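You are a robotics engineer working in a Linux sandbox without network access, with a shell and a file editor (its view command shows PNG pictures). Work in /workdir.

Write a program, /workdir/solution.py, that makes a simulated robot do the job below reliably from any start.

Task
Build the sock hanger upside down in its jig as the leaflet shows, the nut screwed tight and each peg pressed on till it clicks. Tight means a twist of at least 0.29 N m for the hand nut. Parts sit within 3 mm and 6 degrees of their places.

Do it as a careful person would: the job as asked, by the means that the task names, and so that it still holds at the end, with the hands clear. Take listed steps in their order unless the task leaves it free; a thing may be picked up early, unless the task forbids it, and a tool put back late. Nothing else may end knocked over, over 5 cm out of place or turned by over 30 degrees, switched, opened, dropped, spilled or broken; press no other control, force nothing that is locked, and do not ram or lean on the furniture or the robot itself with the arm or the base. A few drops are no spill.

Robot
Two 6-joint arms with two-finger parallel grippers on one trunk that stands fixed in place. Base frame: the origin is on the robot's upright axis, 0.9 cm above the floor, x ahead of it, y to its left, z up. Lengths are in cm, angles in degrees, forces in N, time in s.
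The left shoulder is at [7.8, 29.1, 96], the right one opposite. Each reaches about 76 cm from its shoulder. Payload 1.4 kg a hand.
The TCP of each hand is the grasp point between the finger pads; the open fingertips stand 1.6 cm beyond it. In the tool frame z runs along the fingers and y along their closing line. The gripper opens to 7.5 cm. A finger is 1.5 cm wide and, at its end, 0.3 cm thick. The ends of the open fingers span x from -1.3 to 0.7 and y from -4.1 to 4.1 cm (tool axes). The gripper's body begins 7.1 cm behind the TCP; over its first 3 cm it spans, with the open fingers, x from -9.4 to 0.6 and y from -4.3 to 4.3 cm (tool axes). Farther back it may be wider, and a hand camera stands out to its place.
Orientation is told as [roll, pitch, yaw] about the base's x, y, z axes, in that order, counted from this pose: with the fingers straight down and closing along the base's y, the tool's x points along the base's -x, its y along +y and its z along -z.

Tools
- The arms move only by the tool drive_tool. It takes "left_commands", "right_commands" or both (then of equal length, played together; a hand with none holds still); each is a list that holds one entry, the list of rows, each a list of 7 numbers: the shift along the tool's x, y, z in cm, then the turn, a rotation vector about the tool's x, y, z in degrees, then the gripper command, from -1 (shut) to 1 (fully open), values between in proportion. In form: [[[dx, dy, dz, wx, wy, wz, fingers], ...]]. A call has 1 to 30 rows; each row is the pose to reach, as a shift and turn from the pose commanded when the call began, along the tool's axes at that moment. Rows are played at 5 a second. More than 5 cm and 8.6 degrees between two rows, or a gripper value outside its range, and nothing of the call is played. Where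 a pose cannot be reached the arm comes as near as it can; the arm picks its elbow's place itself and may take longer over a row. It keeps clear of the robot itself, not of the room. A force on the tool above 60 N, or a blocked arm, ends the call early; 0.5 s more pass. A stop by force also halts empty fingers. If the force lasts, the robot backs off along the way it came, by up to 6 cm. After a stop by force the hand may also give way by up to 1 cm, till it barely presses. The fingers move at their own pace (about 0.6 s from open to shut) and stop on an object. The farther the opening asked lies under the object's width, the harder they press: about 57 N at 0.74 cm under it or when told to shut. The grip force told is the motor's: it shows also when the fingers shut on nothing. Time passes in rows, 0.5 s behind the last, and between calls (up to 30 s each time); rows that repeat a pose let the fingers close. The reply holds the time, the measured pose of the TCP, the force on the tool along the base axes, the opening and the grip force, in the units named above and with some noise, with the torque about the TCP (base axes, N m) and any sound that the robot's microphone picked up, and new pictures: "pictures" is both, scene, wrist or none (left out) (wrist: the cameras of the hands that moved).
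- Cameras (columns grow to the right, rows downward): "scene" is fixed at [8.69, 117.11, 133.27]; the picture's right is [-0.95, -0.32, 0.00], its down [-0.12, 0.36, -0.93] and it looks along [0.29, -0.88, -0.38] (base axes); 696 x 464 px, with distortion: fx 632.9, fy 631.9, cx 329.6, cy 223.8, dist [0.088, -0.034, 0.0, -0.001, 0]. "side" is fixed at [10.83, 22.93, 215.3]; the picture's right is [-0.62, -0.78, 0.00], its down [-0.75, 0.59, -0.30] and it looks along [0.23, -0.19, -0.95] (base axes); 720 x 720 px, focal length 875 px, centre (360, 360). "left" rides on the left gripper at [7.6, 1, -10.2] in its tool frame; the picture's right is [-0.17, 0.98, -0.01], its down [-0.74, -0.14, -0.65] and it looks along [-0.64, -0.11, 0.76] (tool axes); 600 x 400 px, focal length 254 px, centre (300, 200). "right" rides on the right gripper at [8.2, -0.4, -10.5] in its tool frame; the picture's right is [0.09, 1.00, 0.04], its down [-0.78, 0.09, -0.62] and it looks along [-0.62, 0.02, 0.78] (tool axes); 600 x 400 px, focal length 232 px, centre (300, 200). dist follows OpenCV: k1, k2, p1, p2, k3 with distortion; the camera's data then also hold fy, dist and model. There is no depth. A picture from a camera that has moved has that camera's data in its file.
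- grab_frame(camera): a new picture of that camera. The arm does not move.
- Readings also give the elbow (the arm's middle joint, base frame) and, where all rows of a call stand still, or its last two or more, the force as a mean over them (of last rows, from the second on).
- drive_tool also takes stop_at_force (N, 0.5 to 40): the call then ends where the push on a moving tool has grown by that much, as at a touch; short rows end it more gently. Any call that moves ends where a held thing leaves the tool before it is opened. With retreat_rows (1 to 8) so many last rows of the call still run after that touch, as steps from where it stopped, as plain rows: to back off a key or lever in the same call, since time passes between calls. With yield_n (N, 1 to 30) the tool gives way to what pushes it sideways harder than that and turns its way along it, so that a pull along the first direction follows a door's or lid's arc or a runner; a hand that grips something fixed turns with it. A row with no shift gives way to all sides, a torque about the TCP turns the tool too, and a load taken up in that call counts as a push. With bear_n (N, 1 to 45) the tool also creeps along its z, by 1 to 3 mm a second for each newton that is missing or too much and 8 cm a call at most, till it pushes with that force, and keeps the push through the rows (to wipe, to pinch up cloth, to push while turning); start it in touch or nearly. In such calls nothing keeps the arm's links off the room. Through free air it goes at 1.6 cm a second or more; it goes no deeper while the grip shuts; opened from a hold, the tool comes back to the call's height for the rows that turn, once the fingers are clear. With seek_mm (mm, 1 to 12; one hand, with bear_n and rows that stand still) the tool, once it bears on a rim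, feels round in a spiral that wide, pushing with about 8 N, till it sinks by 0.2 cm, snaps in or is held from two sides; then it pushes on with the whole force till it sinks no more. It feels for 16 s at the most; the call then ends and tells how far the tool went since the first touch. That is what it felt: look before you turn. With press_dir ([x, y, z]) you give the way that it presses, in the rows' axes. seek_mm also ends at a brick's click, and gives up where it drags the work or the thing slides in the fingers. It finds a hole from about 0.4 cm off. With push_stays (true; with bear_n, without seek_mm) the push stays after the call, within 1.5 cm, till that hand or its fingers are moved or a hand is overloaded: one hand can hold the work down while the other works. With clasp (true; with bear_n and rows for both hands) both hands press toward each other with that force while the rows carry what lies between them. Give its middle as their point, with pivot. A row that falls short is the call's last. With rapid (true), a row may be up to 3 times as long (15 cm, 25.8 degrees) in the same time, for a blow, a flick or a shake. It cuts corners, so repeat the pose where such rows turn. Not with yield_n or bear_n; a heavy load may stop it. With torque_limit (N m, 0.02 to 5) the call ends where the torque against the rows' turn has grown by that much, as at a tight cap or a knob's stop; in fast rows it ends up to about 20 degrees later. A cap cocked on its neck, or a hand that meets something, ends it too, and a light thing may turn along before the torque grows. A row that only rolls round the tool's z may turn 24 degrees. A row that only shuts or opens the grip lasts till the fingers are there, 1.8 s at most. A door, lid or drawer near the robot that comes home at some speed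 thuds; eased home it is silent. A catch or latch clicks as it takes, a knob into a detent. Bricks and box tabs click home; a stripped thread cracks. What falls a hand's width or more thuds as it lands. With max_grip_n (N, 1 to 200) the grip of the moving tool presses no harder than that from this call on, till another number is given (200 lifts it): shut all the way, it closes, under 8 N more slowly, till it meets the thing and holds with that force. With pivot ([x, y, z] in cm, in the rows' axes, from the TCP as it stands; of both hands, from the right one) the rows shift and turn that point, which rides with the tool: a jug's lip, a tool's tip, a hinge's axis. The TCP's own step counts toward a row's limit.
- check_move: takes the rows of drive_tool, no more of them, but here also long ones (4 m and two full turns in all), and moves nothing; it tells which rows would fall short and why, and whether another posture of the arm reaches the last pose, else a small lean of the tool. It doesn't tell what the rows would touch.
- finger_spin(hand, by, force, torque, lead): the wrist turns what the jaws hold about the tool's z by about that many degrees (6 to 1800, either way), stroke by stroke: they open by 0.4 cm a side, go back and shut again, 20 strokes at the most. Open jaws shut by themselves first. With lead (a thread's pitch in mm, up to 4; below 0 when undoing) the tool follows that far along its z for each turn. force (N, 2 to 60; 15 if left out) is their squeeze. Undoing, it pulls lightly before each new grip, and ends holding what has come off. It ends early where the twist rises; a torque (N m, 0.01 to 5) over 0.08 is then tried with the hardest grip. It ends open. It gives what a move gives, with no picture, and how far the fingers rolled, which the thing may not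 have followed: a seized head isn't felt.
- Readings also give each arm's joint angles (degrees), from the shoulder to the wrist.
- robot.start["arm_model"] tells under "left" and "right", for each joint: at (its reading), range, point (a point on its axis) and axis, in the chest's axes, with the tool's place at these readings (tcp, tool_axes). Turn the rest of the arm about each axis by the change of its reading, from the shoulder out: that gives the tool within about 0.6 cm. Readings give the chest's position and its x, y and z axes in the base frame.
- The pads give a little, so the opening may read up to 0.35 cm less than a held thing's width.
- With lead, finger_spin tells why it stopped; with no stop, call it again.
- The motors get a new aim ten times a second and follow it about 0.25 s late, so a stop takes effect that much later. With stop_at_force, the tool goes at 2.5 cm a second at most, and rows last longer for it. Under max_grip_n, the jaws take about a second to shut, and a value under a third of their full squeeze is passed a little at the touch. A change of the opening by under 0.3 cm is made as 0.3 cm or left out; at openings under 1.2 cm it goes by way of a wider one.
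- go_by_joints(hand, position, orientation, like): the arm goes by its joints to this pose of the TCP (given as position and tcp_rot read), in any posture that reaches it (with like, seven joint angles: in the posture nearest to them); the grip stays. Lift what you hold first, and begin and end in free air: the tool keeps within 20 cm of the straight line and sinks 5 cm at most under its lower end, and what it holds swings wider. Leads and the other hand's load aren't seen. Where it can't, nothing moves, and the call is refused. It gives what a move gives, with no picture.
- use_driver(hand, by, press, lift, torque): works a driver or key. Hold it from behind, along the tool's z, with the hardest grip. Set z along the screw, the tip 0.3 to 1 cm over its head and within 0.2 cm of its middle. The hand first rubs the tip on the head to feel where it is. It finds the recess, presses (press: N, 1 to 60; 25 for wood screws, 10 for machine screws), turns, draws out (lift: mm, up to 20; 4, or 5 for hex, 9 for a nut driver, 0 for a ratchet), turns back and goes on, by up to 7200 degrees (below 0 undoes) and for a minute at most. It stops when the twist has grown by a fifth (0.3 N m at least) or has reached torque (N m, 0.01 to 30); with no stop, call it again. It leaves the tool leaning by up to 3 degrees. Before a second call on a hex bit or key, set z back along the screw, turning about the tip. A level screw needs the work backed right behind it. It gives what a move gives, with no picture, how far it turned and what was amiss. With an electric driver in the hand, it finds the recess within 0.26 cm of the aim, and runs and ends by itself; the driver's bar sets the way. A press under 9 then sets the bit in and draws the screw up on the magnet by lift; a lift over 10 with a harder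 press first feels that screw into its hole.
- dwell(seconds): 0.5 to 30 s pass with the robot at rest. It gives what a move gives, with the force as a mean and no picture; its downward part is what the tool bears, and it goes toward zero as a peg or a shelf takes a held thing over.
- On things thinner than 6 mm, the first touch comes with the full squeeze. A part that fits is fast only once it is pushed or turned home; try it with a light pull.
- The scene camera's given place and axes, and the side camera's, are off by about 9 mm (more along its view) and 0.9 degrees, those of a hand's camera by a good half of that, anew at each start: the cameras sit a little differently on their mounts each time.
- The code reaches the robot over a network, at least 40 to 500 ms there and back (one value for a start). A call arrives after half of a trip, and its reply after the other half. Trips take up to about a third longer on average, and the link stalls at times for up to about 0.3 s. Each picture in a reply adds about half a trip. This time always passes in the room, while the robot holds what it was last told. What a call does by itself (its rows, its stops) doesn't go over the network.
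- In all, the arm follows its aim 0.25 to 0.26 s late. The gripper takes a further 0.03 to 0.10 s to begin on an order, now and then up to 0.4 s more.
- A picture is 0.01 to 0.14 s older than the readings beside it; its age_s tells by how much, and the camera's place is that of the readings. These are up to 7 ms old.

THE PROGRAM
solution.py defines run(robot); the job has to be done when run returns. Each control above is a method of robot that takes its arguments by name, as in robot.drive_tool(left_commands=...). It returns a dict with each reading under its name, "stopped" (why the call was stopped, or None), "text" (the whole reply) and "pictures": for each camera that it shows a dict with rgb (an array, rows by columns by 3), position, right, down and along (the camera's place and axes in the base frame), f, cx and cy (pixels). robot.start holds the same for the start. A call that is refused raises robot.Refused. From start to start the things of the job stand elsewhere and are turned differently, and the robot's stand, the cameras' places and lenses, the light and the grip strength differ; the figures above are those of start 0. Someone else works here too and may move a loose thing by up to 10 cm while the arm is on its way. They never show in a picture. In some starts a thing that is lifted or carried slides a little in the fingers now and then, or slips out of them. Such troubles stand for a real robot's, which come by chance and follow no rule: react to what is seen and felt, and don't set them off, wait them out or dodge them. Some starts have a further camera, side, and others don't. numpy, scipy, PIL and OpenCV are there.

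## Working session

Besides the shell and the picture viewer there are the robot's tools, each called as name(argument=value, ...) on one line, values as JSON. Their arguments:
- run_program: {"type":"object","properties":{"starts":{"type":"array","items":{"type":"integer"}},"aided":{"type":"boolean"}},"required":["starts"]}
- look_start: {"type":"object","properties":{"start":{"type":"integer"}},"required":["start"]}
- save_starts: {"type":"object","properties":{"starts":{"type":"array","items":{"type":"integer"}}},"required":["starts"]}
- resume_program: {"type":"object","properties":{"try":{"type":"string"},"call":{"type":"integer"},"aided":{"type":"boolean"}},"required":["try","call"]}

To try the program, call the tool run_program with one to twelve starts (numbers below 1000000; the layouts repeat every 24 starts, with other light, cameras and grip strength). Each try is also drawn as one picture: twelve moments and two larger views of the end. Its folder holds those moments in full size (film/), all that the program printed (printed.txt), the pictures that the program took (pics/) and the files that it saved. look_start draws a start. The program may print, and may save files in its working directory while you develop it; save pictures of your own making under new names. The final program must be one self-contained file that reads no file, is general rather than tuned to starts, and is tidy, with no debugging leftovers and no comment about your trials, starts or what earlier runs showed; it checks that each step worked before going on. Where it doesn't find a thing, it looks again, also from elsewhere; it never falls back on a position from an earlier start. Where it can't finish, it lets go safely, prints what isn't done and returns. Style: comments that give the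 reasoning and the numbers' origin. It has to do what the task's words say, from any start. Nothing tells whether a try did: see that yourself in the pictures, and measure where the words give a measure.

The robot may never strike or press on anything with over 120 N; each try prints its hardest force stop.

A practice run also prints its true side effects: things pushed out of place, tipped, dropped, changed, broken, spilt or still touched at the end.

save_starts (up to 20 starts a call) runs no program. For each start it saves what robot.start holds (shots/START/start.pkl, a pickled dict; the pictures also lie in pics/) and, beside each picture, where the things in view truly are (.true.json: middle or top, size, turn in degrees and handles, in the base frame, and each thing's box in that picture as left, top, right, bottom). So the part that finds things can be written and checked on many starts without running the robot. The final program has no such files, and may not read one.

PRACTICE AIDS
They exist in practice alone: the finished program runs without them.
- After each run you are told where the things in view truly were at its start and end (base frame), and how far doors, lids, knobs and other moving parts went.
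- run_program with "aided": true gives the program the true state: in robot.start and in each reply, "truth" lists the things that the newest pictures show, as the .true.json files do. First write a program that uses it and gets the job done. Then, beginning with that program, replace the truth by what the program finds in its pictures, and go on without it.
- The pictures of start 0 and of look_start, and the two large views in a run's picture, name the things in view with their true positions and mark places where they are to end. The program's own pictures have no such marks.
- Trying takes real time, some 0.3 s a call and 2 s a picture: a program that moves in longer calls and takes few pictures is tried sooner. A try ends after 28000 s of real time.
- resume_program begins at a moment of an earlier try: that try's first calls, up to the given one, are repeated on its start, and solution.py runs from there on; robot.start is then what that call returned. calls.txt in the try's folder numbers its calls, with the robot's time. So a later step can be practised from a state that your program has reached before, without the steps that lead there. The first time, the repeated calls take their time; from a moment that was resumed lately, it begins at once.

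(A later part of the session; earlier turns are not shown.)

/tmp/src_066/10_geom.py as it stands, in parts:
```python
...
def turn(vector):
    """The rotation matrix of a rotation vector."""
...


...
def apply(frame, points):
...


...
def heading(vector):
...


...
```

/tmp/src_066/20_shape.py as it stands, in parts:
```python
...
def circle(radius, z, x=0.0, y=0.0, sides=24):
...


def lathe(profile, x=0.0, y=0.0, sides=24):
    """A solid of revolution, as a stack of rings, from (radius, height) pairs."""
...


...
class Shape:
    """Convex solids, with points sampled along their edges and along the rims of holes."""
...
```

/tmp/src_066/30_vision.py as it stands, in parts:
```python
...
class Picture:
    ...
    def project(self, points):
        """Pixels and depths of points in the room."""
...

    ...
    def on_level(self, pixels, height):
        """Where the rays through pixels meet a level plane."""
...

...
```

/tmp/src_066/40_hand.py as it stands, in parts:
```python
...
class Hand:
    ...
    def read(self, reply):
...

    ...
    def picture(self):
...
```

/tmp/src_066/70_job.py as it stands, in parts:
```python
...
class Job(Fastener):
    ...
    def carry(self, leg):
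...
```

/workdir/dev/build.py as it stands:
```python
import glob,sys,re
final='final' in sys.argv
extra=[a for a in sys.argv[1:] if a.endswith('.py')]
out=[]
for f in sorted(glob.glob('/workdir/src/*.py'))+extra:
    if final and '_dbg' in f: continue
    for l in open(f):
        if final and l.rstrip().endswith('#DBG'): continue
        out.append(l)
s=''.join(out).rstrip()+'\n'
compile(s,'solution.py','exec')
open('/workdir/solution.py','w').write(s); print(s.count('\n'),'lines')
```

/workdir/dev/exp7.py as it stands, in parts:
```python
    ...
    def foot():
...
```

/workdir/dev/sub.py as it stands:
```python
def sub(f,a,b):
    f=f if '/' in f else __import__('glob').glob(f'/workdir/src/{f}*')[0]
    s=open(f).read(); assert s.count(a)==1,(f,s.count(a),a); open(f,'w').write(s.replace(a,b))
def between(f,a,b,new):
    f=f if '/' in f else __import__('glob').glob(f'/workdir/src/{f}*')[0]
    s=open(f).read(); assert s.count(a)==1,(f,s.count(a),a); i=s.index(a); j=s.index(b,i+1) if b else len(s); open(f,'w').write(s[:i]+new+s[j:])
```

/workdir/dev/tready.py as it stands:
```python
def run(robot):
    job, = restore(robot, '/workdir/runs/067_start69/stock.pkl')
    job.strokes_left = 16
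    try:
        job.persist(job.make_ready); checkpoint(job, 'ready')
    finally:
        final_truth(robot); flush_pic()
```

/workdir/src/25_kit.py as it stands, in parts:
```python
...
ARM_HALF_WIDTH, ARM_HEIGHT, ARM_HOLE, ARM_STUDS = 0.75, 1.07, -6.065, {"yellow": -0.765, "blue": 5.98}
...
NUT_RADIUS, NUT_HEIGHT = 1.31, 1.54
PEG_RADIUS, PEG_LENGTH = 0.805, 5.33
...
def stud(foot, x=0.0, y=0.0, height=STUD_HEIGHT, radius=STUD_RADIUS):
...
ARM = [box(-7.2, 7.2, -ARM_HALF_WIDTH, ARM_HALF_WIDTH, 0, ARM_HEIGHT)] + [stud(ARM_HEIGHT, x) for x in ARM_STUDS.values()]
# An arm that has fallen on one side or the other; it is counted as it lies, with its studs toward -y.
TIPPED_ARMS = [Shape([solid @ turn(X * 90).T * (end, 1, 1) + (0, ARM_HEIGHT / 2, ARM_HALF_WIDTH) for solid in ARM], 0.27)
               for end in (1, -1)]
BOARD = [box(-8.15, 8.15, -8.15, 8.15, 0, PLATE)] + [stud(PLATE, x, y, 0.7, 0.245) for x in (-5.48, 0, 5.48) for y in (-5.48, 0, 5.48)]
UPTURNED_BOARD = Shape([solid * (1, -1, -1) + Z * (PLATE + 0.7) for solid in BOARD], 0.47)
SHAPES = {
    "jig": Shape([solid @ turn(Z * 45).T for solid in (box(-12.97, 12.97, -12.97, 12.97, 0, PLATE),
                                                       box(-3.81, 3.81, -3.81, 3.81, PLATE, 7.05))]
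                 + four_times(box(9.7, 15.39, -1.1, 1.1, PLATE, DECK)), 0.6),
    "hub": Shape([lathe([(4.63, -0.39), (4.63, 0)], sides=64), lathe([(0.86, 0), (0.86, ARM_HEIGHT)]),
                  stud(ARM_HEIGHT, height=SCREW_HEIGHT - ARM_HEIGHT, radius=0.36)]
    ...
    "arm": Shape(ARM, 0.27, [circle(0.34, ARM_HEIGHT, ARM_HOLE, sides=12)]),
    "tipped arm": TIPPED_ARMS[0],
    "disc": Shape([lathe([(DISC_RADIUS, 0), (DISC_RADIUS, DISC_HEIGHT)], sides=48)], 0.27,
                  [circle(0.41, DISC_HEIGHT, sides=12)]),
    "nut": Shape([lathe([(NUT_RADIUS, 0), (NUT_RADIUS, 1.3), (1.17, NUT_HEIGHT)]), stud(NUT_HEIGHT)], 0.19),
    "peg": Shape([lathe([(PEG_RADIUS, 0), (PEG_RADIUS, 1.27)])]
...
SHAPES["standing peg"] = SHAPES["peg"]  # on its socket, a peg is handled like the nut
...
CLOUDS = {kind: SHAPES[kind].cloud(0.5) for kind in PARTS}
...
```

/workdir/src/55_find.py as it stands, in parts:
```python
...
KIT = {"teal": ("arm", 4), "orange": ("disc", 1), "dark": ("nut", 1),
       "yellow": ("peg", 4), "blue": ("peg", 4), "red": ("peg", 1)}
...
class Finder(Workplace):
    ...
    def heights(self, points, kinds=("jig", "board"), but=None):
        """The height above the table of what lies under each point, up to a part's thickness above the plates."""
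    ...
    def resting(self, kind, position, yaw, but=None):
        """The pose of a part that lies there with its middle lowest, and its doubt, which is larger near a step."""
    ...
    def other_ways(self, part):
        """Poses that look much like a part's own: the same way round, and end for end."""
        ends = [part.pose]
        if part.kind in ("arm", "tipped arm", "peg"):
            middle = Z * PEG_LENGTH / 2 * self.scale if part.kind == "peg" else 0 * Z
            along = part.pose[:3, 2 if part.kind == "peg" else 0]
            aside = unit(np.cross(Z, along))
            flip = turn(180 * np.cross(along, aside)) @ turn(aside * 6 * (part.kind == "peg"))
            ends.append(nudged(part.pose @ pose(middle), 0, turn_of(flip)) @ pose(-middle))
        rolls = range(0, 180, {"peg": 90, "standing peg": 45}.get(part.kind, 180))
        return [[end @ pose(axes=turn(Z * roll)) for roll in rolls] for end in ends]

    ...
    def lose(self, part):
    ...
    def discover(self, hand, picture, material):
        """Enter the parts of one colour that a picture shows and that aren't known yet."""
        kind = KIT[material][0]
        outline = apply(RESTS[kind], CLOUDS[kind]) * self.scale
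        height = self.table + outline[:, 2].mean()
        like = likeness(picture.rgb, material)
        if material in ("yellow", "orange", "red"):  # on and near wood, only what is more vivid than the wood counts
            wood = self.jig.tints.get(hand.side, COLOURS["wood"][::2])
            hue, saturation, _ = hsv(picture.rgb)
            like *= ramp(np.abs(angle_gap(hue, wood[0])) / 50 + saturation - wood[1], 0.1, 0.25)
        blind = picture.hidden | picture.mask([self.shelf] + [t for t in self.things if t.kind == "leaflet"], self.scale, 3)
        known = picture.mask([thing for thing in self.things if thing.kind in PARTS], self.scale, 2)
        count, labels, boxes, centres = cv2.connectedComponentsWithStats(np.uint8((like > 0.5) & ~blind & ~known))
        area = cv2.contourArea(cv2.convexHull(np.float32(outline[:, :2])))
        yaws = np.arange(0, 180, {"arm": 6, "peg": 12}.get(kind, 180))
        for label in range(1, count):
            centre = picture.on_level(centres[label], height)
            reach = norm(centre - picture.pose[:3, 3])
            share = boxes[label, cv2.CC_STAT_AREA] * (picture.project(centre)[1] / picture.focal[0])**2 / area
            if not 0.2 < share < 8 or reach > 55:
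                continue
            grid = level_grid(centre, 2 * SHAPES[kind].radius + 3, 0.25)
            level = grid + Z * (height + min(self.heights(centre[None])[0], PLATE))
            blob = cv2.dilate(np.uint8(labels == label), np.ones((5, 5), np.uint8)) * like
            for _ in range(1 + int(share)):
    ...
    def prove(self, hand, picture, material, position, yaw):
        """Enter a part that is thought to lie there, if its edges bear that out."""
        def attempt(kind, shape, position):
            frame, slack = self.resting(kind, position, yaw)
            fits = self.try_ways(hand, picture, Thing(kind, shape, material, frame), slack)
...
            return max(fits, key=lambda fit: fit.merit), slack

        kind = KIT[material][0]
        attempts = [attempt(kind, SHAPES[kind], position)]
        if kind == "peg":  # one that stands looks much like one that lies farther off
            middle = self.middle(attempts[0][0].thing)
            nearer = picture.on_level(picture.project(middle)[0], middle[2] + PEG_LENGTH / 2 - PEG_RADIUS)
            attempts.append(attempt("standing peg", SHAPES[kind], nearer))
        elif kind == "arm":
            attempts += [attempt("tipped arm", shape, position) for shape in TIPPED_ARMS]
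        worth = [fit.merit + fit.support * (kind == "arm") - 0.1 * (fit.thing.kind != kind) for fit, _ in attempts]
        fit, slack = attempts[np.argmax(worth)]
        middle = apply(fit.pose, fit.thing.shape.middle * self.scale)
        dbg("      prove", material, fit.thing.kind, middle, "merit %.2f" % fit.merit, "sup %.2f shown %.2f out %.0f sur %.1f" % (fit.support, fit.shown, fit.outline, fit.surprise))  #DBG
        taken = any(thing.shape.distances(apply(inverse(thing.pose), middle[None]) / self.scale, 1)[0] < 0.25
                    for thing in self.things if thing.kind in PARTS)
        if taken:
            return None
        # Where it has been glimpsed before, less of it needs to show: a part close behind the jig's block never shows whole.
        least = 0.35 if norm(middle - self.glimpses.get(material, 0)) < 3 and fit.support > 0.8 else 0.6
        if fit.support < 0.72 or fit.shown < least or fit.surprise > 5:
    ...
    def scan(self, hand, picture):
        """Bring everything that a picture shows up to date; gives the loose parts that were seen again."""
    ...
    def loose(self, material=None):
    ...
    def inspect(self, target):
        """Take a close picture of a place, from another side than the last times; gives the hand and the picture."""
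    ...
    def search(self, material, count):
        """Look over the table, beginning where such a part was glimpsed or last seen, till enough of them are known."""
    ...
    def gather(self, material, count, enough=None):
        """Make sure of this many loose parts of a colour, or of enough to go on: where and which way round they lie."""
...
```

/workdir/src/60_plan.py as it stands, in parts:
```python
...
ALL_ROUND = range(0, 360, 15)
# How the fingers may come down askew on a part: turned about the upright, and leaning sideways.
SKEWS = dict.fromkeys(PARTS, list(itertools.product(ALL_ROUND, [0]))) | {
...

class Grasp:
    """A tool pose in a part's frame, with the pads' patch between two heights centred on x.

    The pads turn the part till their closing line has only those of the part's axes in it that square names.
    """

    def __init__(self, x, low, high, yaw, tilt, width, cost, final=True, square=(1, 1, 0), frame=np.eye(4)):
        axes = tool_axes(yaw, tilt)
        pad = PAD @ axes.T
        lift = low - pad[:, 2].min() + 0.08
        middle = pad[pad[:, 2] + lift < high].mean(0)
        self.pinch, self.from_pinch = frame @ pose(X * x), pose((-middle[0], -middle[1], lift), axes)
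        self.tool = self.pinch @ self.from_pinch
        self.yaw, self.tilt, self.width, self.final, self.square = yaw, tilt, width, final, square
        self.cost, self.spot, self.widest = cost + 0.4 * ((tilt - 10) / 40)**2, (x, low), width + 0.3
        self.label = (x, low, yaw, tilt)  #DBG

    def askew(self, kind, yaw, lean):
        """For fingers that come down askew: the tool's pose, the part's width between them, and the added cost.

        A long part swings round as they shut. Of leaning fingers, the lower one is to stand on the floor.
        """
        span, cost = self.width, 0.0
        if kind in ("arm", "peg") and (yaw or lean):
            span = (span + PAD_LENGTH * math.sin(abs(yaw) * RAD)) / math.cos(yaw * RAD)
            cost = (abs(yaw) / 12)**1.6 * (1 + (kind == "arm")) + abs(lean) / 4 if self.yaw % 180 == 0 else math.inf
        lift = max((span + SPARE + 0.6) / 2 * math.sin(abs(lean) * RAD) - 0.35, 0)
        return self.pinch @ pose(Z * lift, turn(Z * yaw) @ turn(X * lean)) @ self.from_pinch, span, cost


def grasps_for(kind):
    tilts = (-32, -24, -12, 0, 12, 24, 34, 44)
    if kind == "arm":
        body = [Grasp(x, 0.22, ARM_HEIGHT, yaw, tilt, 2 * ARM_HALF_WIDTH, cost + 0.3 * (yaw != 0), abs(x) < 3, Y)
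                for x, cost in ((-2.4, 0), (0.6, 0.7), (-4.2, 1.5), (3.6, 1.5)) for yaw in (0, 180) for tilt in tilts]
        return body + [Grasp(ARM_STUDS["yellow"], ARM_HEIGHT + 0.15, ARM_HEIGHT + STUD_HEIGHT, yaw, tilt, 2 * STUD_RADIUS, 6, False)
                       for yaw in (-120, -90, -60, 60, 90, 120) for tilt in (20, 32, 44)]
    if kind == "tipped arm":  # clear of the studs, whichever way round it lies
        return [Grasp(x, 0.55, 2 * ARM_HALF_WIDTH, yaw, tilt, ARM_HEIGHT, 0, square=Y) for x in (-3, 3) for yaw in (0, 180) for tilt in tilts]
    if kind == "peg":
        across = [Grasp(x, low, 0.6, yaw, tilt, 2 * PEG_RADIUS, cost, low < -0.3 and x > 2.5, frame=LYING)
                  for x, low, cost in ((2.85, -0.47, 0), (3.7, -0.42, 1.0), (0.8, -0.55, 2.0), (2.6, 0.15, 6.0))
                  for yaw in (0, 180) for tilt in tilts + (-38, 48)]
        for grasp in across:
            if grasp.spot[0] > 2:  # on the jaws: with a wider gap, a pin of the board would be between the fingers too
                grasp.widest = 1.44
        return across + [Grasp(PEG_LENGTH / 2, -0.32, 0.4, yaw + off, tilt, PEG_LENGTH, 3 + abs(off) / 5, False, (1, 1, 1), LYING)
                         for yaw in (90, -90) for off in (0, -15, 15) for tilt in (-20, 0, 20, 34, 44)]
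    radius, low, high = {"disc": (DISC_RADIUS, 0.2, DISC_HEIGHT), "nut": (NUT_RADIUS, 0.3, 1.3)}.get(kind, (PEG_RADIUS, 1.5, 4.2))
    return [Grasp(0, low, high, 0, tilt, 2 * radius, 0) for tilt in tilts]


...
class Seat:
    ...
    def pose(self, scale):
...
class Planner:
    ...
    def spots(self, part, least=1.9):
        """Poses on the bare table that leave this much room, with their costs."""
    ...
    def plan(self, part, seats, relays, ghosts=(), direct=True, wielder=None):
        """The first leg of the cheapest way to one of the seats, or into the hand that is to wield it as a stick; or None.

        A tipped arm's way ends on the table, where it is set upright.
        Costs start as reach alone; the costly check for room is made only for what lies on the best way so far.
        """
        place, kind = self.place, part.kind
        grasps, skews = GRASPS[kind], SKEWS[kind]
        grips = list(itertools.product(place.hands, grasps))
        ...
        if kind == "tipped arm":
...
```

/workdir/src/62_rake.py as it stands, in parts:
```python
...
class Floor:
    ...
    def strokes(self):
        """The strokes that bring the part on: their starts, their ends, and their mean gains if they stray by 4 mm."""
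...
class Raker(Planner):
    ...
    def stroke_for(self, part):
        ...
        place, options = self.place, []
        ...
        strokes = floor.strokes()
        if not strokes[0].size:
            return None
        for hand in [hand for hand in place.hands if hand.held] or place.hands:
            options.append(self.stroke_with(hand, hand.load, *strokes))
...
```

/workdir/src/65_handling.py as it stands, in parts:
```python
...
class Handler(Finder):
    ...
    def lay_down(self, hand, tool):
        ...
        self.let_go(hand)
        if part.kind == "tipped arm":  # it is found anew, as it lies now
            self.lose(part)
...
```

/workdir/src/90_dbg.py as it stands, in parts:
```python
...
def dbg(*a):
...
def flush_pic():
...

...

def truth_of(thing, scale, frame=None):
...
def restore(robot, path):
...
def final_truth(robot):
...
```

```bash
cd /workdir && cp -r src /tmp/src_070 && cat > /tmp/e2.py <<'E'
exec(open('/workdir/dev/sub.py').read())
sub('62','''        if not strokes[0].size:
            return None
''','''        _, ends, gains = strokes
        if not ends.size:
            return None
        gains[np.any([place.heights(ends + shift, ("board",)) for shift in circle(2.5, 0, sides=12)], 0)] *= 0.3  # it turns at a touch
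''')
between('25','''# An arm that has fallen on one side''','''BOARD = [''','''NUT = [lathe([(NUT_RADIUS, 0), (NUT_RADIUS, 1.3), (1.17, NUT_HEIGHT)]), stud(NUT_HEIGHT)]
# Parts that have fallen over are counted as they lie: an arm on one side or the other, with its studs toward -y;
# the nut on its rim, or leaning on its stud, with that toward x.
TIPPED = {"arm": [Shape([solid @ turn(X * 90).T * (end, 1, 1) + (0, ARM_HEIGHT / 2, ARM_HALF_WIDTH) for solid in ARM], 0.27)
                  for end in (1, -1)],
          "nut": [Shape([(solid - Z * 0.65) @ turn(Y * pitch).T + Z * height for solid in NUT], 0.19)
                  for pitch, height in ((90, NUT_RADIUS), (135, 1.46))]}
''')
sub('25','''    "tipped arm": TIPPED_ARMS[0],
''','')
sub('25','''Shape([lathe([(NUT_RADIUS, 0), (NUT_RADIUS, 1.3), (1.17, NUT_HEIGHT)]), stud(NUT_HEIGHT)], 0.19)''','Shape(NUT, 0.19)')
sub('25','''PARTS = ("arm", "disc", "nut", "peg", "standing peg", "tipped arm")''','''SHAPES |= {"tipped " + kind: shapes[0] for kind, shapes in TIPPED.items()}
PARTS = ("arm", "disc", "nut", "peg", "standing peg", "tipped arm", "tipped nut")''')
sub('55','''("arm", "tipped arm", "peg"):''','''("arm", "peg", "tipped arm", "tipped nut"):''')
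sub('55','''def attempt(kind, shape, position):
            frame, slack = self.resting(kind, position, yaw)''','''def attempt(kind, shape, position, turned=0):
            frame, slack = self.resting(kind, position, yaw + turned)''')
between('55','''        kind = KIT[material][0]
        attempts = [''','''        middle = apply(fit.pose''','''        kind = KIT[material][0]
        fit, slack = attempt(kind, SHAPES[kind], position)
        if kind == "peg":  # one that stands looks much like one that lies farther off
            middle = self.middle(fit.thing)
            nearer = picture.on_level(picture.project(middle)[0], middle[2] + PEG_LENGTH / 2 - PEG_RADIUS)
            upright = attempt("standing peg", SHAPES[kind], nearer)
            if upright[0].merit > fit.merit + 0.1:
                fit, slack = upright
        elif kind in TIPPED and material in self.last_seen:  # one that has gone astray may have fallen over
            ways = itertools.product(TIPPED[kind], range(0, 180, 20 if kind == "nut" else 180))
            tipped = max((attempt("tipped " + kind, shape, position, turned) for shape, turned in ways),
                         key=lambda entry: entry[0].merit + entry[0].support)
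            if tipped[0].merit + tipped[0].support > fit.merit + fit.support + 0.15:
                fit, slack = tipped
''')
between('60','''# How the fingers may come down askew''','''

class Grasp:''','''# Leant over by more than about 35 degrees, a tipped part falls back on its foot. The rise leaves room for the fingers.
RIGHTING = {"tipped arm": pose(Z * 1.2, turn(-X * 52)), "tipped nut": pose((1.3, 0, 1.2), turn(-Y * 66))}
# How the fingers may come down askew on a part: turned about the upright, and leaning sideways.
SKEWS = dict.fromkeys(PARTS, list(itertools.product(ALL_ROUND, [0]))) | dict.fromkeys(RIGHTING, [(0, 0)]) | {
    "arm": list(itertools.product(range(-40, 41, 20), [0])), "peg": list(itertools.product(range(-50, 51, 10), (-15, 0, 15)))}
''')
sub('60','''    if kind == "peg":
        across =''','''    if kind == "tipped nut":
        return [Grasp(0, 0.55, 2.0, yaw, tilt, 2 * NUT_RADIUS, 0, square=Y) for yaw in (0, 180) for tilt in tilts]
    if kind == "peg":
        across =''')
sub('60',"A tipped arm's way ends","A tipped part's way ends")
sub('60','''        if kind == "tipped arm":
            goals, relays = [(None, spot @ RIGHTING) for spot in self.spots(part, 3.5)[0] or [lying]], False
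''','''        if kind in RIGHTING:
            goals = [(None, spot @ RIGHTING[kind]) for spot in self.spots(part, 3.5)[0] or [lying]]
''')
sub('65','''        if part.kind == "tipped arm":  # it is found anew''','''        if part.kind in RIGHTING:  # it is found anew''')
sub('90',"{'tipped arm': 'hanger arm'}","{'tipped arm': 'hanger arm', 'tipped nut': 'hand nut'}")
sub('90',"{'tipped arm': 0.75}","{'tipped arm': 0.75, 'tipped nut': 1.3}")
E
python /tmp/e2.py
cat > dev/tnut.py <<'E'


def run(robot):
    job, = restore(robot, '/workdir/runs/067_start69/stock.pkl')
    def state(tag):
        dbg('NUT', tag, [(p.kind, p.kind == 'tipped nut' and TIPPED['nut'].index(p.shape), job.middle(p), round(heading(p.pose[:3, 0])), truth_of(p, job.scale)) for p in job.loose('dark')])
    def views(n):
        for k in range(n):
            at = job.last_seen['dark']
            for p in job.loose('dark'): at = job.middle(p); job.lose(p)
            dbg('VIEW'); job.scan(*job.inspect(at)); state('view')
        job.looks_left = 6; job.gather('dark', 1); state('gathered')
    try:
        nut, = job.loose('dark')
        good = RIGHTING['tipped nut']
        RIGHTING['nut'] = pose((0, 0, 2), turn(Y * 68))
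        job.carry(job.planner.plan(nut, [], False)); del RIGHTING['nut']
        state('laid on its side'); views(3)
        RIGHTING['tipped nut'] = pose((-1.3, 0, 1.2), turn(Y * 55))
        job.carry(job.planner.plan(job.loose('dark')[0], [], False)); RIGHTING['tipped nut'] = good
        state('laid on its stud'); views(3)
        for k in range(3):
            nut, = job.loose('dark')
            if nut.kind == 'nut': break
            job.carry(job.planner.plan(nut, [], True)); state('righted'); views(2)
    finally:
        final_truth(robot); flush_pic()
E
python dev/build.py dev/tnut.py
```

```text
3048 lines
```

resume_program(try="067_start69", call=27, aided=true)

```text
start 69: the program crashed; ended at 139 s after 22 calls; force stops 0; side effects: none; picture: runs/071_start69/film.png
truly, at the start (base frame, cm): hanger arm middle [34.0, 13.3, 74.9], turned 66.0 degrees; hanger arm middle [24.8, -7.2, 74.9], turned -99.0 degrees; hanger arm middle [37.1, 7.8, 74.9], turned -100.0 degrees; hanger arm middle [59.2, 0.6, 74.9], turned 16.0 degrees; clamp disc middle [47.0, 1.1, 74.3], turned -174.0 degrees; swivel peg middle [31.0, -29.3, 75.5], turned -94.0 degrees; swivel peg middle [41.4, -36.9, 74.6], turned -101.0 degrees; swivel peg middle [18.5, -17.8, 74.6], turned -161.0 degrees; swivel peg middle [18.9, -32.3, 74.6], turned -12.0 degrees; swivel peg middle [53.4, -32.5, 74.6], turned -159.0 degrees; swivel peg middle [38.3, -29.2, 75.5], turned 155.0 degrees; swivel peg middle [44.9, -57.7, 74.6], turned 179.0 degrees; swivel peg middle [54.2, -10.3, 74.6], turned -96.0 degrees; hand nut middle [45.6, -20.7, 76.1], turned 73.0 degrees; swivel peg middle [50.2, -37.9, 74.6], turned -18.0 degrees; hanger hub middle [37.0, -18.9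, 79.8], turned -100.0 degrees
truly, at the end (base frame, cm): hanger arm middle [34.0, 13.3, 74.9], turned 66.0 degrees; hanger arm middle [24.8, -7.2, 74.9], turned -99.0 degrees; hanger arm middle [37.1, 7.8, 74.9], turned -100.0 degrees; hanger arm middle [59.2, 0.6, 74.9], turned 16.0 degrees; clamp disc middle [47.0, 1.1, 74.3], turned -174.0 degrees; swivel peg middle [31.0, -29.3, 75.5], turned -94.0 degrees; swivel peg middle [41.4, -36.9, 74.6], turned -101.0 degrees; swivel peg middle [18.5, -17.8, 74.6], turned -161.0 degrees; swivel peg middle [18.9, -32.3, 74.6], turned -12.0 degrees; swivel peg middle [53.4, -32.5, 74.6], turned -159.0 degrees; swivel peg middle [38.3, -29.2, 75.5], turned 155.0 degrees; swivel peg middle [44.9, -57.7, 74.6], turned 179.0 degrees; swivel peg middle [54.2, -10.3, 74.6], turned -96.0 degrees; hand nut middle [21.6, -39.7, 75.2], turned -91.0 degrees; swivel peg middle [50.2, -37.9, 74.6], turned -18.0 degrees; pin board middle [31.1, -47.7, 74.6], turned -132.0 degrees
Traceback (most recent call last):
  File "solution.py", line 3041, in run
    job.carry(job.planner.plan(job.loose('dark')[0], [], False)); RIGHTING['tipped nut'] = good
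    ~~~~~~~~~^^^^^^^^^^^^^^^^^^^^^^^^^^^^^^^^^^^^^^^^^^^^^^^^^^^
  File "solution.py", line 2731, in carry
    style = leg.hand, leg.grasp.yaw, leg.grasp.tilt
            ^^^^^^^^
AttributeError: 'NoneType' object has no attribute 'hand'
```

```bash
cd /workdir; d=$(ls -d runs/*_start69 | tail -1); echo $d; python - $d <<'E'
import sys,re
best=None
for l in open(sys.argv[1]+'/dbg.txt'):
    if 'try tipped nut' in l:
        for a,b in re.findall(r'\(([\d.]+), ([\d.]+)\)',l):
            a,b=float(a),float(b)
            if best is None or a+b>sum(best): best=(a,b)
    elif re.search('try nut|NUT|PICK|SETBACK|felt|lifted|prove dark|VIEW',l):
        if best: print('         best tipped',best); best=None
        print(l.rstrip()[:220])
E
```

```text
runs/071_start69
PICK nut dark right (0, 0.3, 0, 34) (105, 0) [ 45.92 -20.45  74.57] cost 4.5 relay
  lifted gap 2.56 TRUE-est [ 0.01 -0.17 -0.01] tilt 1/1 yaw 73.0/-1 foot [78.5, 81.2]
  felt [ 0.13 -0.12  0.14] [-4.4, 3.8, 7.6]
        try nut [ 21.88 -40.92   0.  ] [(0.27, 0.19)] range 18
         best tipped (0.67, 0.51)
      prove dark tipped nut [ 21.84 -40.18  75.41] merit 0.51 sup 0.67 shown 1.00 out 159 sur 4.6
        try nut [ 21.63 -39.92   0.  ] [(0.27, 0.16)] range 18
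         best tipped (0.63, 0.51)
      prove dark tipped nut [ 21.84 -40.19  75.46] merit 0.51 sup 0.63 shown 1.00 out 159 sur 4.2
NUT laid on its side []
VIEW
        try nut [ 21.55 -39.97   0.  ] [(0.34, 0.2)] range 22
         best tipped (0.7, 0.57)
      prove dark tipped nut [ 21.85 -40.09  75.27] merit 0.57 sup 0.70 shown 1.00 out 124 sur 3.9
        try nut [ 21.8  -40.97   0.  ] [(0.34, 0.21)] range 22
         best tipped (0.69, 0.57)
      prove dark tipped nut [ 21.85 -40.09  75.27] merit 0.57 sup 0.69 shown 1.00 out 124 sur 4.4
NUT view []
VIEW
        try nut [ 21.5  -40.22   0.  ] [(0.57, 0.35)] range 34
         best tipped (0.97, 0.82)
      prove dark tipped nut [ 21.88 -40.07  75.04] merit 0.82 sup 0.97 shown 1.00 out 79 sur 0.7
NUT view [('tipped nut', 0, array([ 21.85, -40.06,  75.12]), -1, 'TRUE-est [0.32 0.34 0.09] tilt 90/0 yaw -91.0/-1 foot [73.3, 77.0]')]
VIEW
        try nut [ 23.87 -43.72   0.  ] [(0.14, 0.09)] range 22
         best tipped (0.19, 0.18)
      prove dark nut [ 23.16 -42.95  75.41] merit 0.09 sup 0.14 shown 1.00 out 108 sur 1.8
        try nut [ 26.62 -40.47   0.  ] [(0.16, 0.09)] range 23
         best tipped (0.24, 0.2)
      prove dark tipped nut [ 25.42 -40.27  75.36] merit 0.20 sup 0.24 shown 1.00 out 121 sur 1.4
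NUT view []
        try nut [ 16.67 -41.     0.  ] [(0.0, 0.09)] range 32
         best tipped (0.05, 0.15)
      prove dark nut [ 16.57 -40.69  75.06] merit 0.09 sup 0.00 shown 0.77 out 61 sur 0.7
        try nut [ 16.92 -39.5    0.  ] [(0.02, 0.1)] range 33
         best tipped (0.02, 0.15)
      prove dark nut [ 16.67 -39.95  74.97] merit 0.10 sup 0.02 shown 0.78 out 62 sur 1.1
        try nut [ 21.41 -40.79   0.  ] [(0.45, 0.32)] range 33
         best tipped (0.88, 0.79)
      prove dark tipped nut [ 21.76 -40.04  75.18] merit 0.79 sup 0.88 shown 1.00 out 81 sur 4.0
NUT gathered [('tipped nut', 0, array([ 21.8 , -40.02,  75.1 ]), -2, 'TRUE-est [0.37 0.3  0.11] tilt 90/0 yaw -91.0/-2 foot [73.3, 77.0]')]
```

```bash
cd /workdir; ls src dev; wc -l src/*; cat dev/tnut.py; cat dev/build.py
```

```text
dev:
alltruth.pkl
base0.py
base1.py
blk.py
brief.py
build.py
callof.sh
ck.py
dims.json
dims.py
dims_it.py
exp1.py
exp1_run.py
exp2.py
exp3.py
exp4.py
exp5.py
exp6.py
exp7.py
exp8.py
exp9.py
exp_truth.py
explore1.py
finger_ba.py
fitcal.py
hold_arm.pkl
hold_peg.pkl
holdset.pkl
holdset.py
leads.py
lean.sh
lib.py
mont.py
mosaic.py
offline.py
ortho.py
p.py
pegs.py
plans.sh
plot.py
ready.py
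resume.py
resume2.py
resume_nut.py
resume_nut2.py
run1.py
showlog.py
span.sh
story.sh
sub.py
t69.py
t_21.py
t_21b.py
t_21c.py
t_69.py
t_69b.py
t_board.py
t_brute.py
t_drag.py
t_find.py
t_fingers.py
t_frag.py
t_hold.py
t_hold2.py
t_hover.py
t_late.py
t_lift.py
t_off.py
t_plan.py
t_seat.py
t_spot.py
t_stick.py
t_tilt.py
t_touch.py
t_twist.py
t_under.py
t_yaw.py
tnut.py
top.py
tready.py
ttip.py
unpick.py
unused.py
v.py

src:
10_geom.py
20_shape.py
25_kit.py
30_vision.py
35_estimator.py
40_hand.py
50_cell.py
55_find.py
60_plan.py
62_rake.py
65_handling.py
68_fasten.py
70_job.py
90_dbg.py
   155 src/10_geom.py
   105 src/20_shape.py
    73 src/25_kit.py
   276 src/30_vision.py
   180 src/35_estimator.py
   317 src/40_hand.py
   154 src/50_cell.py
   408 src/55_find.py
   287 src/60_plan.py
   162 src/62_rake.py
   336 src/65_handling.py
   207 src/68_fasten.py
   238 src/70_job.py
   123 src/90_dbg.py
  3021 total


def run(robot):
    job, = restore(robot, '/workdir/runs/067_start69/stock.pkl')
    def state(tag):
        dbg('NUT', tag, [(p.kind, p.kind == 'tipped nut' and TIPPED['nut'].index(p.shape), job.middle(p), round(heading(p.pose[:3, 0])), truth_of(p, job.scale)) for p in job.loose('dark')])
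    def views(n):
        for k in range(n):
            at = job.last_seen['dark']
            for p in job.loose('dark'): at = job.middle(p); job.lose(p)
            dbg('VIEW'); job.scan(*job.inspect(at)); state('view')
        job.looks_left = 6; job.gather('dark', 1); state('gathered')
    try:
        nut, = job.loose('dark')
        good = RIGHTING['tipped nut']
        RIGHTING['nut'] = pose((0, 0, 2), turn(Y * 68))
        job.carry(job.planner.plan(nut, [], False)); del RIGHTING['nut']
        state('laid on its side'); views(3)
        RIGHTING['tipped nut'] = pose((-1.3, 0, 1.2), turn(Y * 55))
        job.carry(job.planner.plan(job.loose('dark')[0], [], False)); RIGHTING['tipped nut'] = good
        state('laid on its stud'); views(3)
        for k in range(3):
            nut, = job.loose('dark')
            if nut.kind == 'nut': break
            job.carry(job.planner.plan(nut, [], True)); state('righted'); views(2)
    finally:
        final_truth(robot); flush_pic()
import glob,sys,re
final='final' in sys.argv
extra=[a for a in sys.argv[1:] if a.endswith('.py')]
out=[]
for f in sorted(glob.glob('/workdir/src/*.py'))+extra:
    if final and '_dbg' in f: continue
    for l in open(f):
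        if final and l.rstrip().endswith('#DBG'): continue
        out.append(l)
s=''.join(out).rstrip()+'\n'
compile(s,'solution.py','exec')
open('/workdir/solution.py','w').write(s); print(s.count('\n'),'lines')
```

```bash
cd /workdir; diff -r /tmp/src_070 src
```

```text
diff -r /tmp/src_070/25_kit.py src/25_kit.py
27,29c27,33
< # An arm that has fallen on one side or the other; it is counted as it lies, with its studs toward -y.
< TIPPED_ARMS = [Shape([solid @ turn(X * 90).T * (end, 1, 1) + (0, ARM_HEIGHT / 2, ARM_HALF_WIDTH) for solid in ARM], 0.27)
<                for end in (1, -1)]
---
> NUT = [lathe([(NUT_RADIUS, 0), (NUT_RADIUS, 1.3), (1.17, NUT_HEIGHT)]), stud(NUT_HEIGHT)]
> # Parts that have fallen over are counted as they lie: an arm on one side or the other, with its studs toward -y;
> # the nut on its rim, or leaning on its stud, with that toward x.
> TIPPED = {"arm": [Shape([solid @ turn(X * 90).T * (end, 1, 1) + (0, ARM_HEIGHT / 2, ARM_HALF_WIDTH) for solid in ARM], 0.27)
>                   for end in (1, -1)],
>           "nut": [Shape([(solid - Z * 0.65) @ turn(Y * pitch).T + Z * height for solid in NUT], 0.19)
>                   for pitch, height in ((90, NUT_RADIUS), (135, 1.46))]}
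44d47
<     "tipped arm": TIPPED_ARMS[0],
47c50
<     "nut": Shape([lathe([(NUT_RADIUS, 0), (NUT_RADIUS, 1.3), (1.17, NUT_HEIGHT)]), stud(NUT_HEIGHT)], 0.19),
---
>     "nut": Shape(NUT, 0.19),
52c55,56
< PARTS = ("arm", "disc", "nut", "peg", "standing peg", "tipped arm")
---
> SHAPES |= {"tipped " + kind: shapes[0] for kind, shapes in TIPPED.items()}
> PARTS = ("arm", "disc", "nut", "peg", "standing peg", "tipped arm", "tipped nut")
diff -r /tmp/src_070/55_find.py src/55_find.py
158c158
<         if part.kind in ("arm", "tipped arm", "peg"):
---
>         if part.kind in ("arm", "peg", "tipped arm", "tipped nut"):
250,251c250,251
<         def attempt(kind, shape, position):
<             frame, slack = self.resting(kind, position, yaw)
---
>         def attempt(kind, shape, position, turned=0):
>             frame, slack = self.resting(kind, position, yaw + turned)
257c257
<         attempts = [attempt(kind, SHAPES[kind], position)]
---
>         fit, slack = attempt(kind, SHAPES[kind], position)
259c259
<             middle = self.middle(attempts[0][0].thing)
---
>             middle = self.middle(fit.thing)
261,265c261,269
<             attempts.append(attempt("standing peg", SHAPES[kind], nearer))
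<         elif kind == "arm":
<             attempts += [attempt("tipped arm", shape, position) for shape in TIPPED_ARMS]
<         worth = [fit.merit + fit.support * (kind == "arm") - 0.1 * (fit.thing.kind != kind) for fit, _ in attempts]
<         fit, slack = attempts[np.argmax(worth)]
---
>             upright = attempt("standing peg", SHAPES[kind], nearer)
>             if upright[0].merit > fit.merit + 0.1:
>                 fit, slack = upright
>         elif kind in TIPPED and material in self.last_seen:  # one that has gone astray may have fallen over
>             ways = itertools.product(TIPPED[kind], range(0, 180, 20 if kind == "nut" else 180))
>             tipped = max((attempt("tipped " + kind, shape, position, turned) for shape, turned in ways),
>                          key=lambda entry: entry[0].merit + entry[0].support)
>             if tipped[0].merit + tipped[0].support > fit.merit + fit.support + 0.15:
>                 fit, slack = tipped
diff -r /tmp/src_070/60_plan.py src/60_plan.py
12a13,14
> # Leant over by more than about 35 degrees, a tipped part falls back on its foot. The rise leaves room for the fingers.
> RIGHTING = {"tipped arm": pose(Z * 1.2, turn(-X * 52)), "tipped nut": pose((1.3, 0, 1.2), turn(-Y * 66))}
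14,18c16,17
< SKEWS = dict.fromkeys(PARTS, list(itertools.product(ALL_ROUND, [0]))) | {
<     "arm": list(itertools.product(range(-40, 41, 20), [0])), "tipped arm": [(0, 0)],
<     "peg": list(itertools.product(range(-50, 51, 10), (-15, 0, 15)))}
< # Leant over by more than 37 degrees, a tipped arm falls back on its foot. The lower finger needs a centimetre to open.
< RIGHTING = pose(Z * 1.2, turn(-X * 52))
---
> SKEWS = dict.fromkeys(PARTS, list(itertools.product(ALL_ROUND, [0]))) | dict.fromkeys(RIGHTING, [(0, 0)]) | {
>     "arm": list(itertools.product(range(-40, 41, 20), [0])), "peg": list(itertools.product(range(-50, 51, 10), (-15, 0, 15)))}
59a59,60
>     if kind == "tipped nut":
>         return [Grasp(0, 0.55, 2.0, yaw, tilt, 2 * NUT_RADIUS, 0, square=Y) for yaw in (0, 180) for tilt in tilts]
196c197
<         A tipped arm's way ends on the table, where it is set upright.
---
>         A tipped part's way ends on the table, where it is set upright.
204,205c205,206
<         if kind == "tipped arm":
<             goals, relays = [(None, spot @ RIGHTING) for spot in self.spots(part, 3.5)[0] or [lying]], False
---
>         if kind in RIGHTING:
>             goals = [(None, spot @ RIGHTING[kind]) for spot in self.spots(part, 3.5)[0] or [lying]]
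diff -r /tmp/src_070/62_rake.py src/62_rake.py
148c148,149
<         if not strokes[0].size:
---
>         _, ends, gains = strokes
>         if not ends.size:
149a151
>         gains[np.any([place.heights(ends + shift, ("board",)) for shift in circle(2.5, 0, sides=12)], 0)] *= 0.3  # it turns at a touch
diff -r /tmp/src_070/65_handling.py src/65_handling.py
155c155
<         if part.kind == "tipped arm":  # it is found anew, as it lies now
---
>         if part.kind in RIGHTING:  # it is found anew, as it lies now
diff -r /tmp/src_070/90_dbg.py src/90_dbg.py
56,57c56,57
< NAMES = {'tipped arm': 'hanger arm'} | dict(arm='hanger arm', disc='clamp disc', nut='hand nut', peg='swivel peg', hub='hanger hub', board='pin board')
< MIDS = {'tipped arm': 0.75} | dict(arm=1.02, disc=0.41, nut=1.27, peg=2.68, hub=-1.63, board=0.8)
---
> NAMES = {'tipped arm': 'hanger arm', 'tipped nut': 'hand nut'} | dict(arm='hanger arm', disc='clamp disc', nut='hand nut', peg='swivel peg', hub='hanger hub', board='pin board')
> MIDS = {'tipped arm': 0.75, 'tipped nut': 1.3} | dict(arm=1.02, disc=0.41, nut=1.27, peg=2.68, hub=-1.63, board=0.8)
```

```bash
cd /workdir; sed -n 150,250p src/60_plan.py; sed -n 238,285p src/55_find.py; grep NUT runs/071_start69/dbg.txt | cut -c1-300
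```

```text
        """The cost of coming down on a pose from above with the first gap between the fingers, and of the others there."""
        worst = 0.0
        for rise, gap in [(0, gap) for gap in gaps] + [(1.5, gaps[0]), (3.5, gaps[0])]:
            links = hand.model.links_for(nudged(tool, Z * rise))
            if joint_room(hand.model.joints_for(links)) < 2:
                return math.inf
            worst = max(worst, self.place.cost_at(hand, links, min(gap, hand.OPEN), obstacles, load))
            if worst >= CLASH:
                return math.inf
        return worst

    def spot_for(self, hand):
        """A pose of the tool that lays the held part on the table: flat or nearly, or else with the fingers as in a usual grip."""
        place, part = self.place, hand.held
        frames, spot_costs = self.spots(part, 0.9)
        if not place.heights(apply(hand.source, CLOUDS[part.kind] * place.scale), ("jig", "board", *PARTS)).any():
            frames, spot_costs = frames + [hand.source], spot_costs + [8]  # back to where it came from
        flat = inverse(part.frame)
        if part.kind == "peg":  # any side of it may be up
            flat = pose(axes=turn(-Z * heading(-flat[:3, 2]))) @ flat
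        pitches = 0, -5, 5, -12, 12
        grips = [flat @ pose(axes=turn(Y * pitch)) for pitch in pitches] + [GRASPS[part.kind][4].tool]
        tools = place.grounded(hand, np.vstack([np.reshape(frames, (-1, 4, 4)) @ grip for grip in grips]))
        room = joint_room(hand.model.links_for(tools))
        costs = np.add.outer(np.abs([*pitches, 20]), spot_costs).ravel() + 6 / np.clip(room, 2, 25)
        costs += norm(tools[:, :3, 3] - part.position) / 40
        costs += 6 * ramp(norm((tools[:, :3, 3] - MOUNT[hand.side])[:, :2]), 45, 65)  # far out, it is hard to pick up again
        least, best = math.inf, None
        for index in np.argsort(costs):
            if costs[index] < least and room[index] > 2:
                total = costs[index] + self.cost_of(hand, nudged(tools[index], Z * 0.3), [hand.gap + SPARE], place.obstacles(hand))
                if total < least:
                    least, best = total, tools[index]
        if best is None:
            raise Setback(f"there is no spot for the {part.kind}")
        return best

    def roofed(self, part, ghosts):
        """Whether a part would catch on the hanger if it were lifted straight up."""
        place = self.place
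        above = place.cloud(part) * (1, 1, 0) + Z * place.hub.position[2]
        return any(thing.shape.distances(apply(inverse(thing.pose), above) / place.scale, 1).min() < 0.3
                   for thing in (*place.things, *ghosts) if thing.mounted)

    def plan(self, part, seats, relays, ghosts=(), direct=True, wielder=None):
        """The first leg of the cheapest way to one of the seats, or into the hand that is to wield it as a stick; or None.

        A tipped part's way ends on the table, where it is set upright.
        Costs start as reach alone; the costly check for room is made only for what lies on the best way so far.
        """
        place, kind = self.place, part.kind
        grasps, skews = GRASPS[kind], SKEWS[kind]
        grips = list(itertools.product(place.hands, grasps))
        lying = nudged(bearing(part), Z * max(place.table - place.cloud(part)[:, 2].min(), 0))  # whatever the estimate's error
        goals = [(seat, seat.pose(place.scale) @ pose(axes=turn(Z * yaw))) for seat in seats for yaw in ((0,) if kind == "arm" else ALL_ROUND)]
        if kind in RIGHTING:
            goals = [(None, spot @ RIGHTING[kind]) for spot in self.spots(part, 3.5)[0] or [lying]]
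        goals = goals or [(None, lying)]
        spots, spot_costs = self.spots(part) if relays else ([], [])
        # One row for each skew at the start, then for each goal, then for each spot; one column for each grip.
        starts, spans, tolls = approaches(kind)
        ends = np.array([frame for _, frame in goals] + spots)[:, None] @ np.array([grasp.tool for grasp in grasps])
        tools = np.concatenate([lying @ starts, ends])
        is_start, is_goal, is_spot = np.split(np.arange(len(tools)), (len(skews), len(skews) + len(goals)))
        links = np.concatenate([hand.model.links_for(tools) for hand in place.hands], 1)
        room = joint_room(links)
        costs = np.where(room < 2, np.inf, 6 / np.clip(room, 2, 25))
        costs += np.interp(np.abs(links[..., 4]), (45, 68, 78), (0, 1, 6))  # near 90 degrees the wrist is singular
        costs += 5 * ramp(np.abs(links[..., 5]), 108, 116)  # a part may sit some degrees askew in the fingers
        costs += [(grasp.cost + self.mistrust[hand, grasp.yaw, grasp.tilt]) / 2 for hand, grasp in grips]
        costs[is_start] += [self.mistrust[grasp.spot] for _, grasp in grips]
        costs[is_start] += np.tile(tolls, 2) + 10 * self.roofed(part, ghosts)
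        costs[is_goal] += [0 if grasp.final else np.inf for _, grasp in grips]
        costs[is_spot] += np.reshape(spot_costs, (-1, 1))
        unchecked, haste = np.ones(costs.shape, bool), 0.5
        if wielder:
            costs[is_goal] = [0 if hand is wielder and grasp in STICK_GRASPS else np.inf for hand, grasp in grips]
            unchecked[is_goal] = False
        for _ in range(2500):
            # The longer the search, the more it favours what it has checked already.
            way = self.cheapest(costs + unchecked * haste, is_start, is_goal, is_spot, direct)
            if way is None:
                return None
            fresh = [step for step in way if unchecked[step]]
            if not fresh:
                (start, grip), (end, _) = way[:2]
                hand, grasp = grips[grip]
                total = sum(costs[step] for step in way) + self.REGRIP * (len(way) / 2 - 1)
                seat = goals[end - len(skews)][0] if len(way) == 2 else None
                tool = None if wielder and len(way) == 2 else tools[end, grip % len(grasps)]
                return Leg(total, costs[start, grip], hand, part, grasp, skews[start], tool, seat)
            for row, grip in fresh:
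                hand, grasp = grips[grip]
                span = spans[row, grip % len(grasps)] if row in is_start else grasp.width
                obstacles = place.obstacles(hand, part) + ([] if row in is_goal else list(ghosts))
                steps = int((span + SPARE - grasp.width) / 1.2) * (row in is_start)  # so fine that no pin fits between
                gaps = np.linspace(span * place.scale + SPARE, grasp.width * place.scale, 2 + steps)
                costs[row, grip] += self.cost_of(hand, tools[row, grip % len(grasps)], gaps, obstacles)
                unchecked[row, grip] = False
                if costs[row, grip] == math.inf:
                    break
            blob = cv2.dilate(np.uint8(labels == label), np.ones((5, 5), np.uint8)) * like
            for _ in range(1 + int(share)):
                plan = seen_from_above(picture, blob * ~known, level)
                scores = np.array([cv2.filter2D(plan, -1, footprint(outline, yaw, 0.25, 0.5)) for yaw in yaws])
                places = [place for place in best_places(scores, grid, yaws, 2, 1.0) if place[0] > 0.2]
                part = next(filter(None, (self.prove(hand, picture, material, *place[1:]) for place in places)), None)
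                if part is None:
                    break
                known |= picture.mask([part], self.scale, 2)

    def prove(self, hand, picture, material, position, yaw):
        """Enter a part that is thought to lie there, if its edges bear that out."""
        def attempt(kind, shape, position, turned=0):
            frame, slack = self.resting(kind, position, yaw + turned)
            fits = self.try_ways(hand, picture, Thing(kind, shape, material, frame), slack)
            dbg("        try", kind, position, [(round(f.support, 2), round(f.merit, 2)) for f in fits], "range %.0f" % norm(frame[:3, 3] - picture.pose[:3, 3]))  #DBG
            return max(fits, key=lambda fit: fit.merit), slack

        kind = KIT[material][0]
        fit, slack = attempt(kind, SHAPES[kind], position)
        if kind == "peg":  # one that stands looks much like one that lies farther off
            middle = self.middle(fit.thing)
            nearer = picture.on_level(picture.project(middle)[0], middle[2] + PEG_LENGTH / 2 - PEG_RADIUS)
            upright = attempt("standing peg", SHAPES[kind], nearer)
            if upright[0].merit > fit.merit + 0.1:
                fit, slack = upright
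        elif kind in TIPPED and material in self.last_seen:  # one that has gone astray may have fallen over
            ways = itertools.product(TIPPED[kind], range(0, 180, 20 if kind == "nut" else 180))
            tipped = max((attempt("tipped " + kind, shape, position, turned) for shape, turned in ways),
                         key=lambda entry: entry[0].merit + entry[0].support)
            if tipped[0].merit + tipped[0].support > fit.merit + fit.support + 0.15:
                fit, slack = tipped
        middle = apply(fit.pose, fit.thing.shape.middle * self.scale)
        dbg("      prove", material, fit.thing.kind, middle, "merit %.2f" % fit.merit, "sup %.2f shown %.2f out %.0f sur %.1f" % (fit.support, fit.shown, fit.outline, fit.surprise))  #DBG
        taken = any(thing.shape.distances(apply(inverse(thing.pose), middle[None]) / self.scale, 1)[0] < 0.25
                    for thing in self.things if thing.kind in PARTS)
        if taken:
            return None
        # Where it has been glimpsed before, less of it needs to show: a part close behind the jig's block never shows whole.
        least = 0.35 if norm(middle - self.glimpses.get(material, 0)) < 3 and fit.support > 0.8 else 0.6
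        if fit.support < 0.72 or fit.shown < least or fit.surprise > 5:
            if fit.support > 0.6:
                self.glimpses[material] = middle
            return None
        part = fit.thing
        self.estimator.put(part, slack, self.jig)
        self.estimator.believe(hand.model, fit, 3)
        self.review(hand, picture, part)
NUT laid on its side []
NUT view []
NUT view [('tipped nut', 0, array([ 21.85, -40.06,  75.12]), -1, 'TRUE-est [0.32 0.34 0.09] tilt 90/0 yaw -91.0/-1 foot [73.3, 77.0]')]
NUT view []
NUT gathered [('tipped nut', 0, array([ 21.8 , -40.02,  75.1 ]), -2, 'TRUE-est [0.37 0.3  0.11] tilt 90/0 yaw -91.0/-2 foot [73.3, 77.0]')]
```

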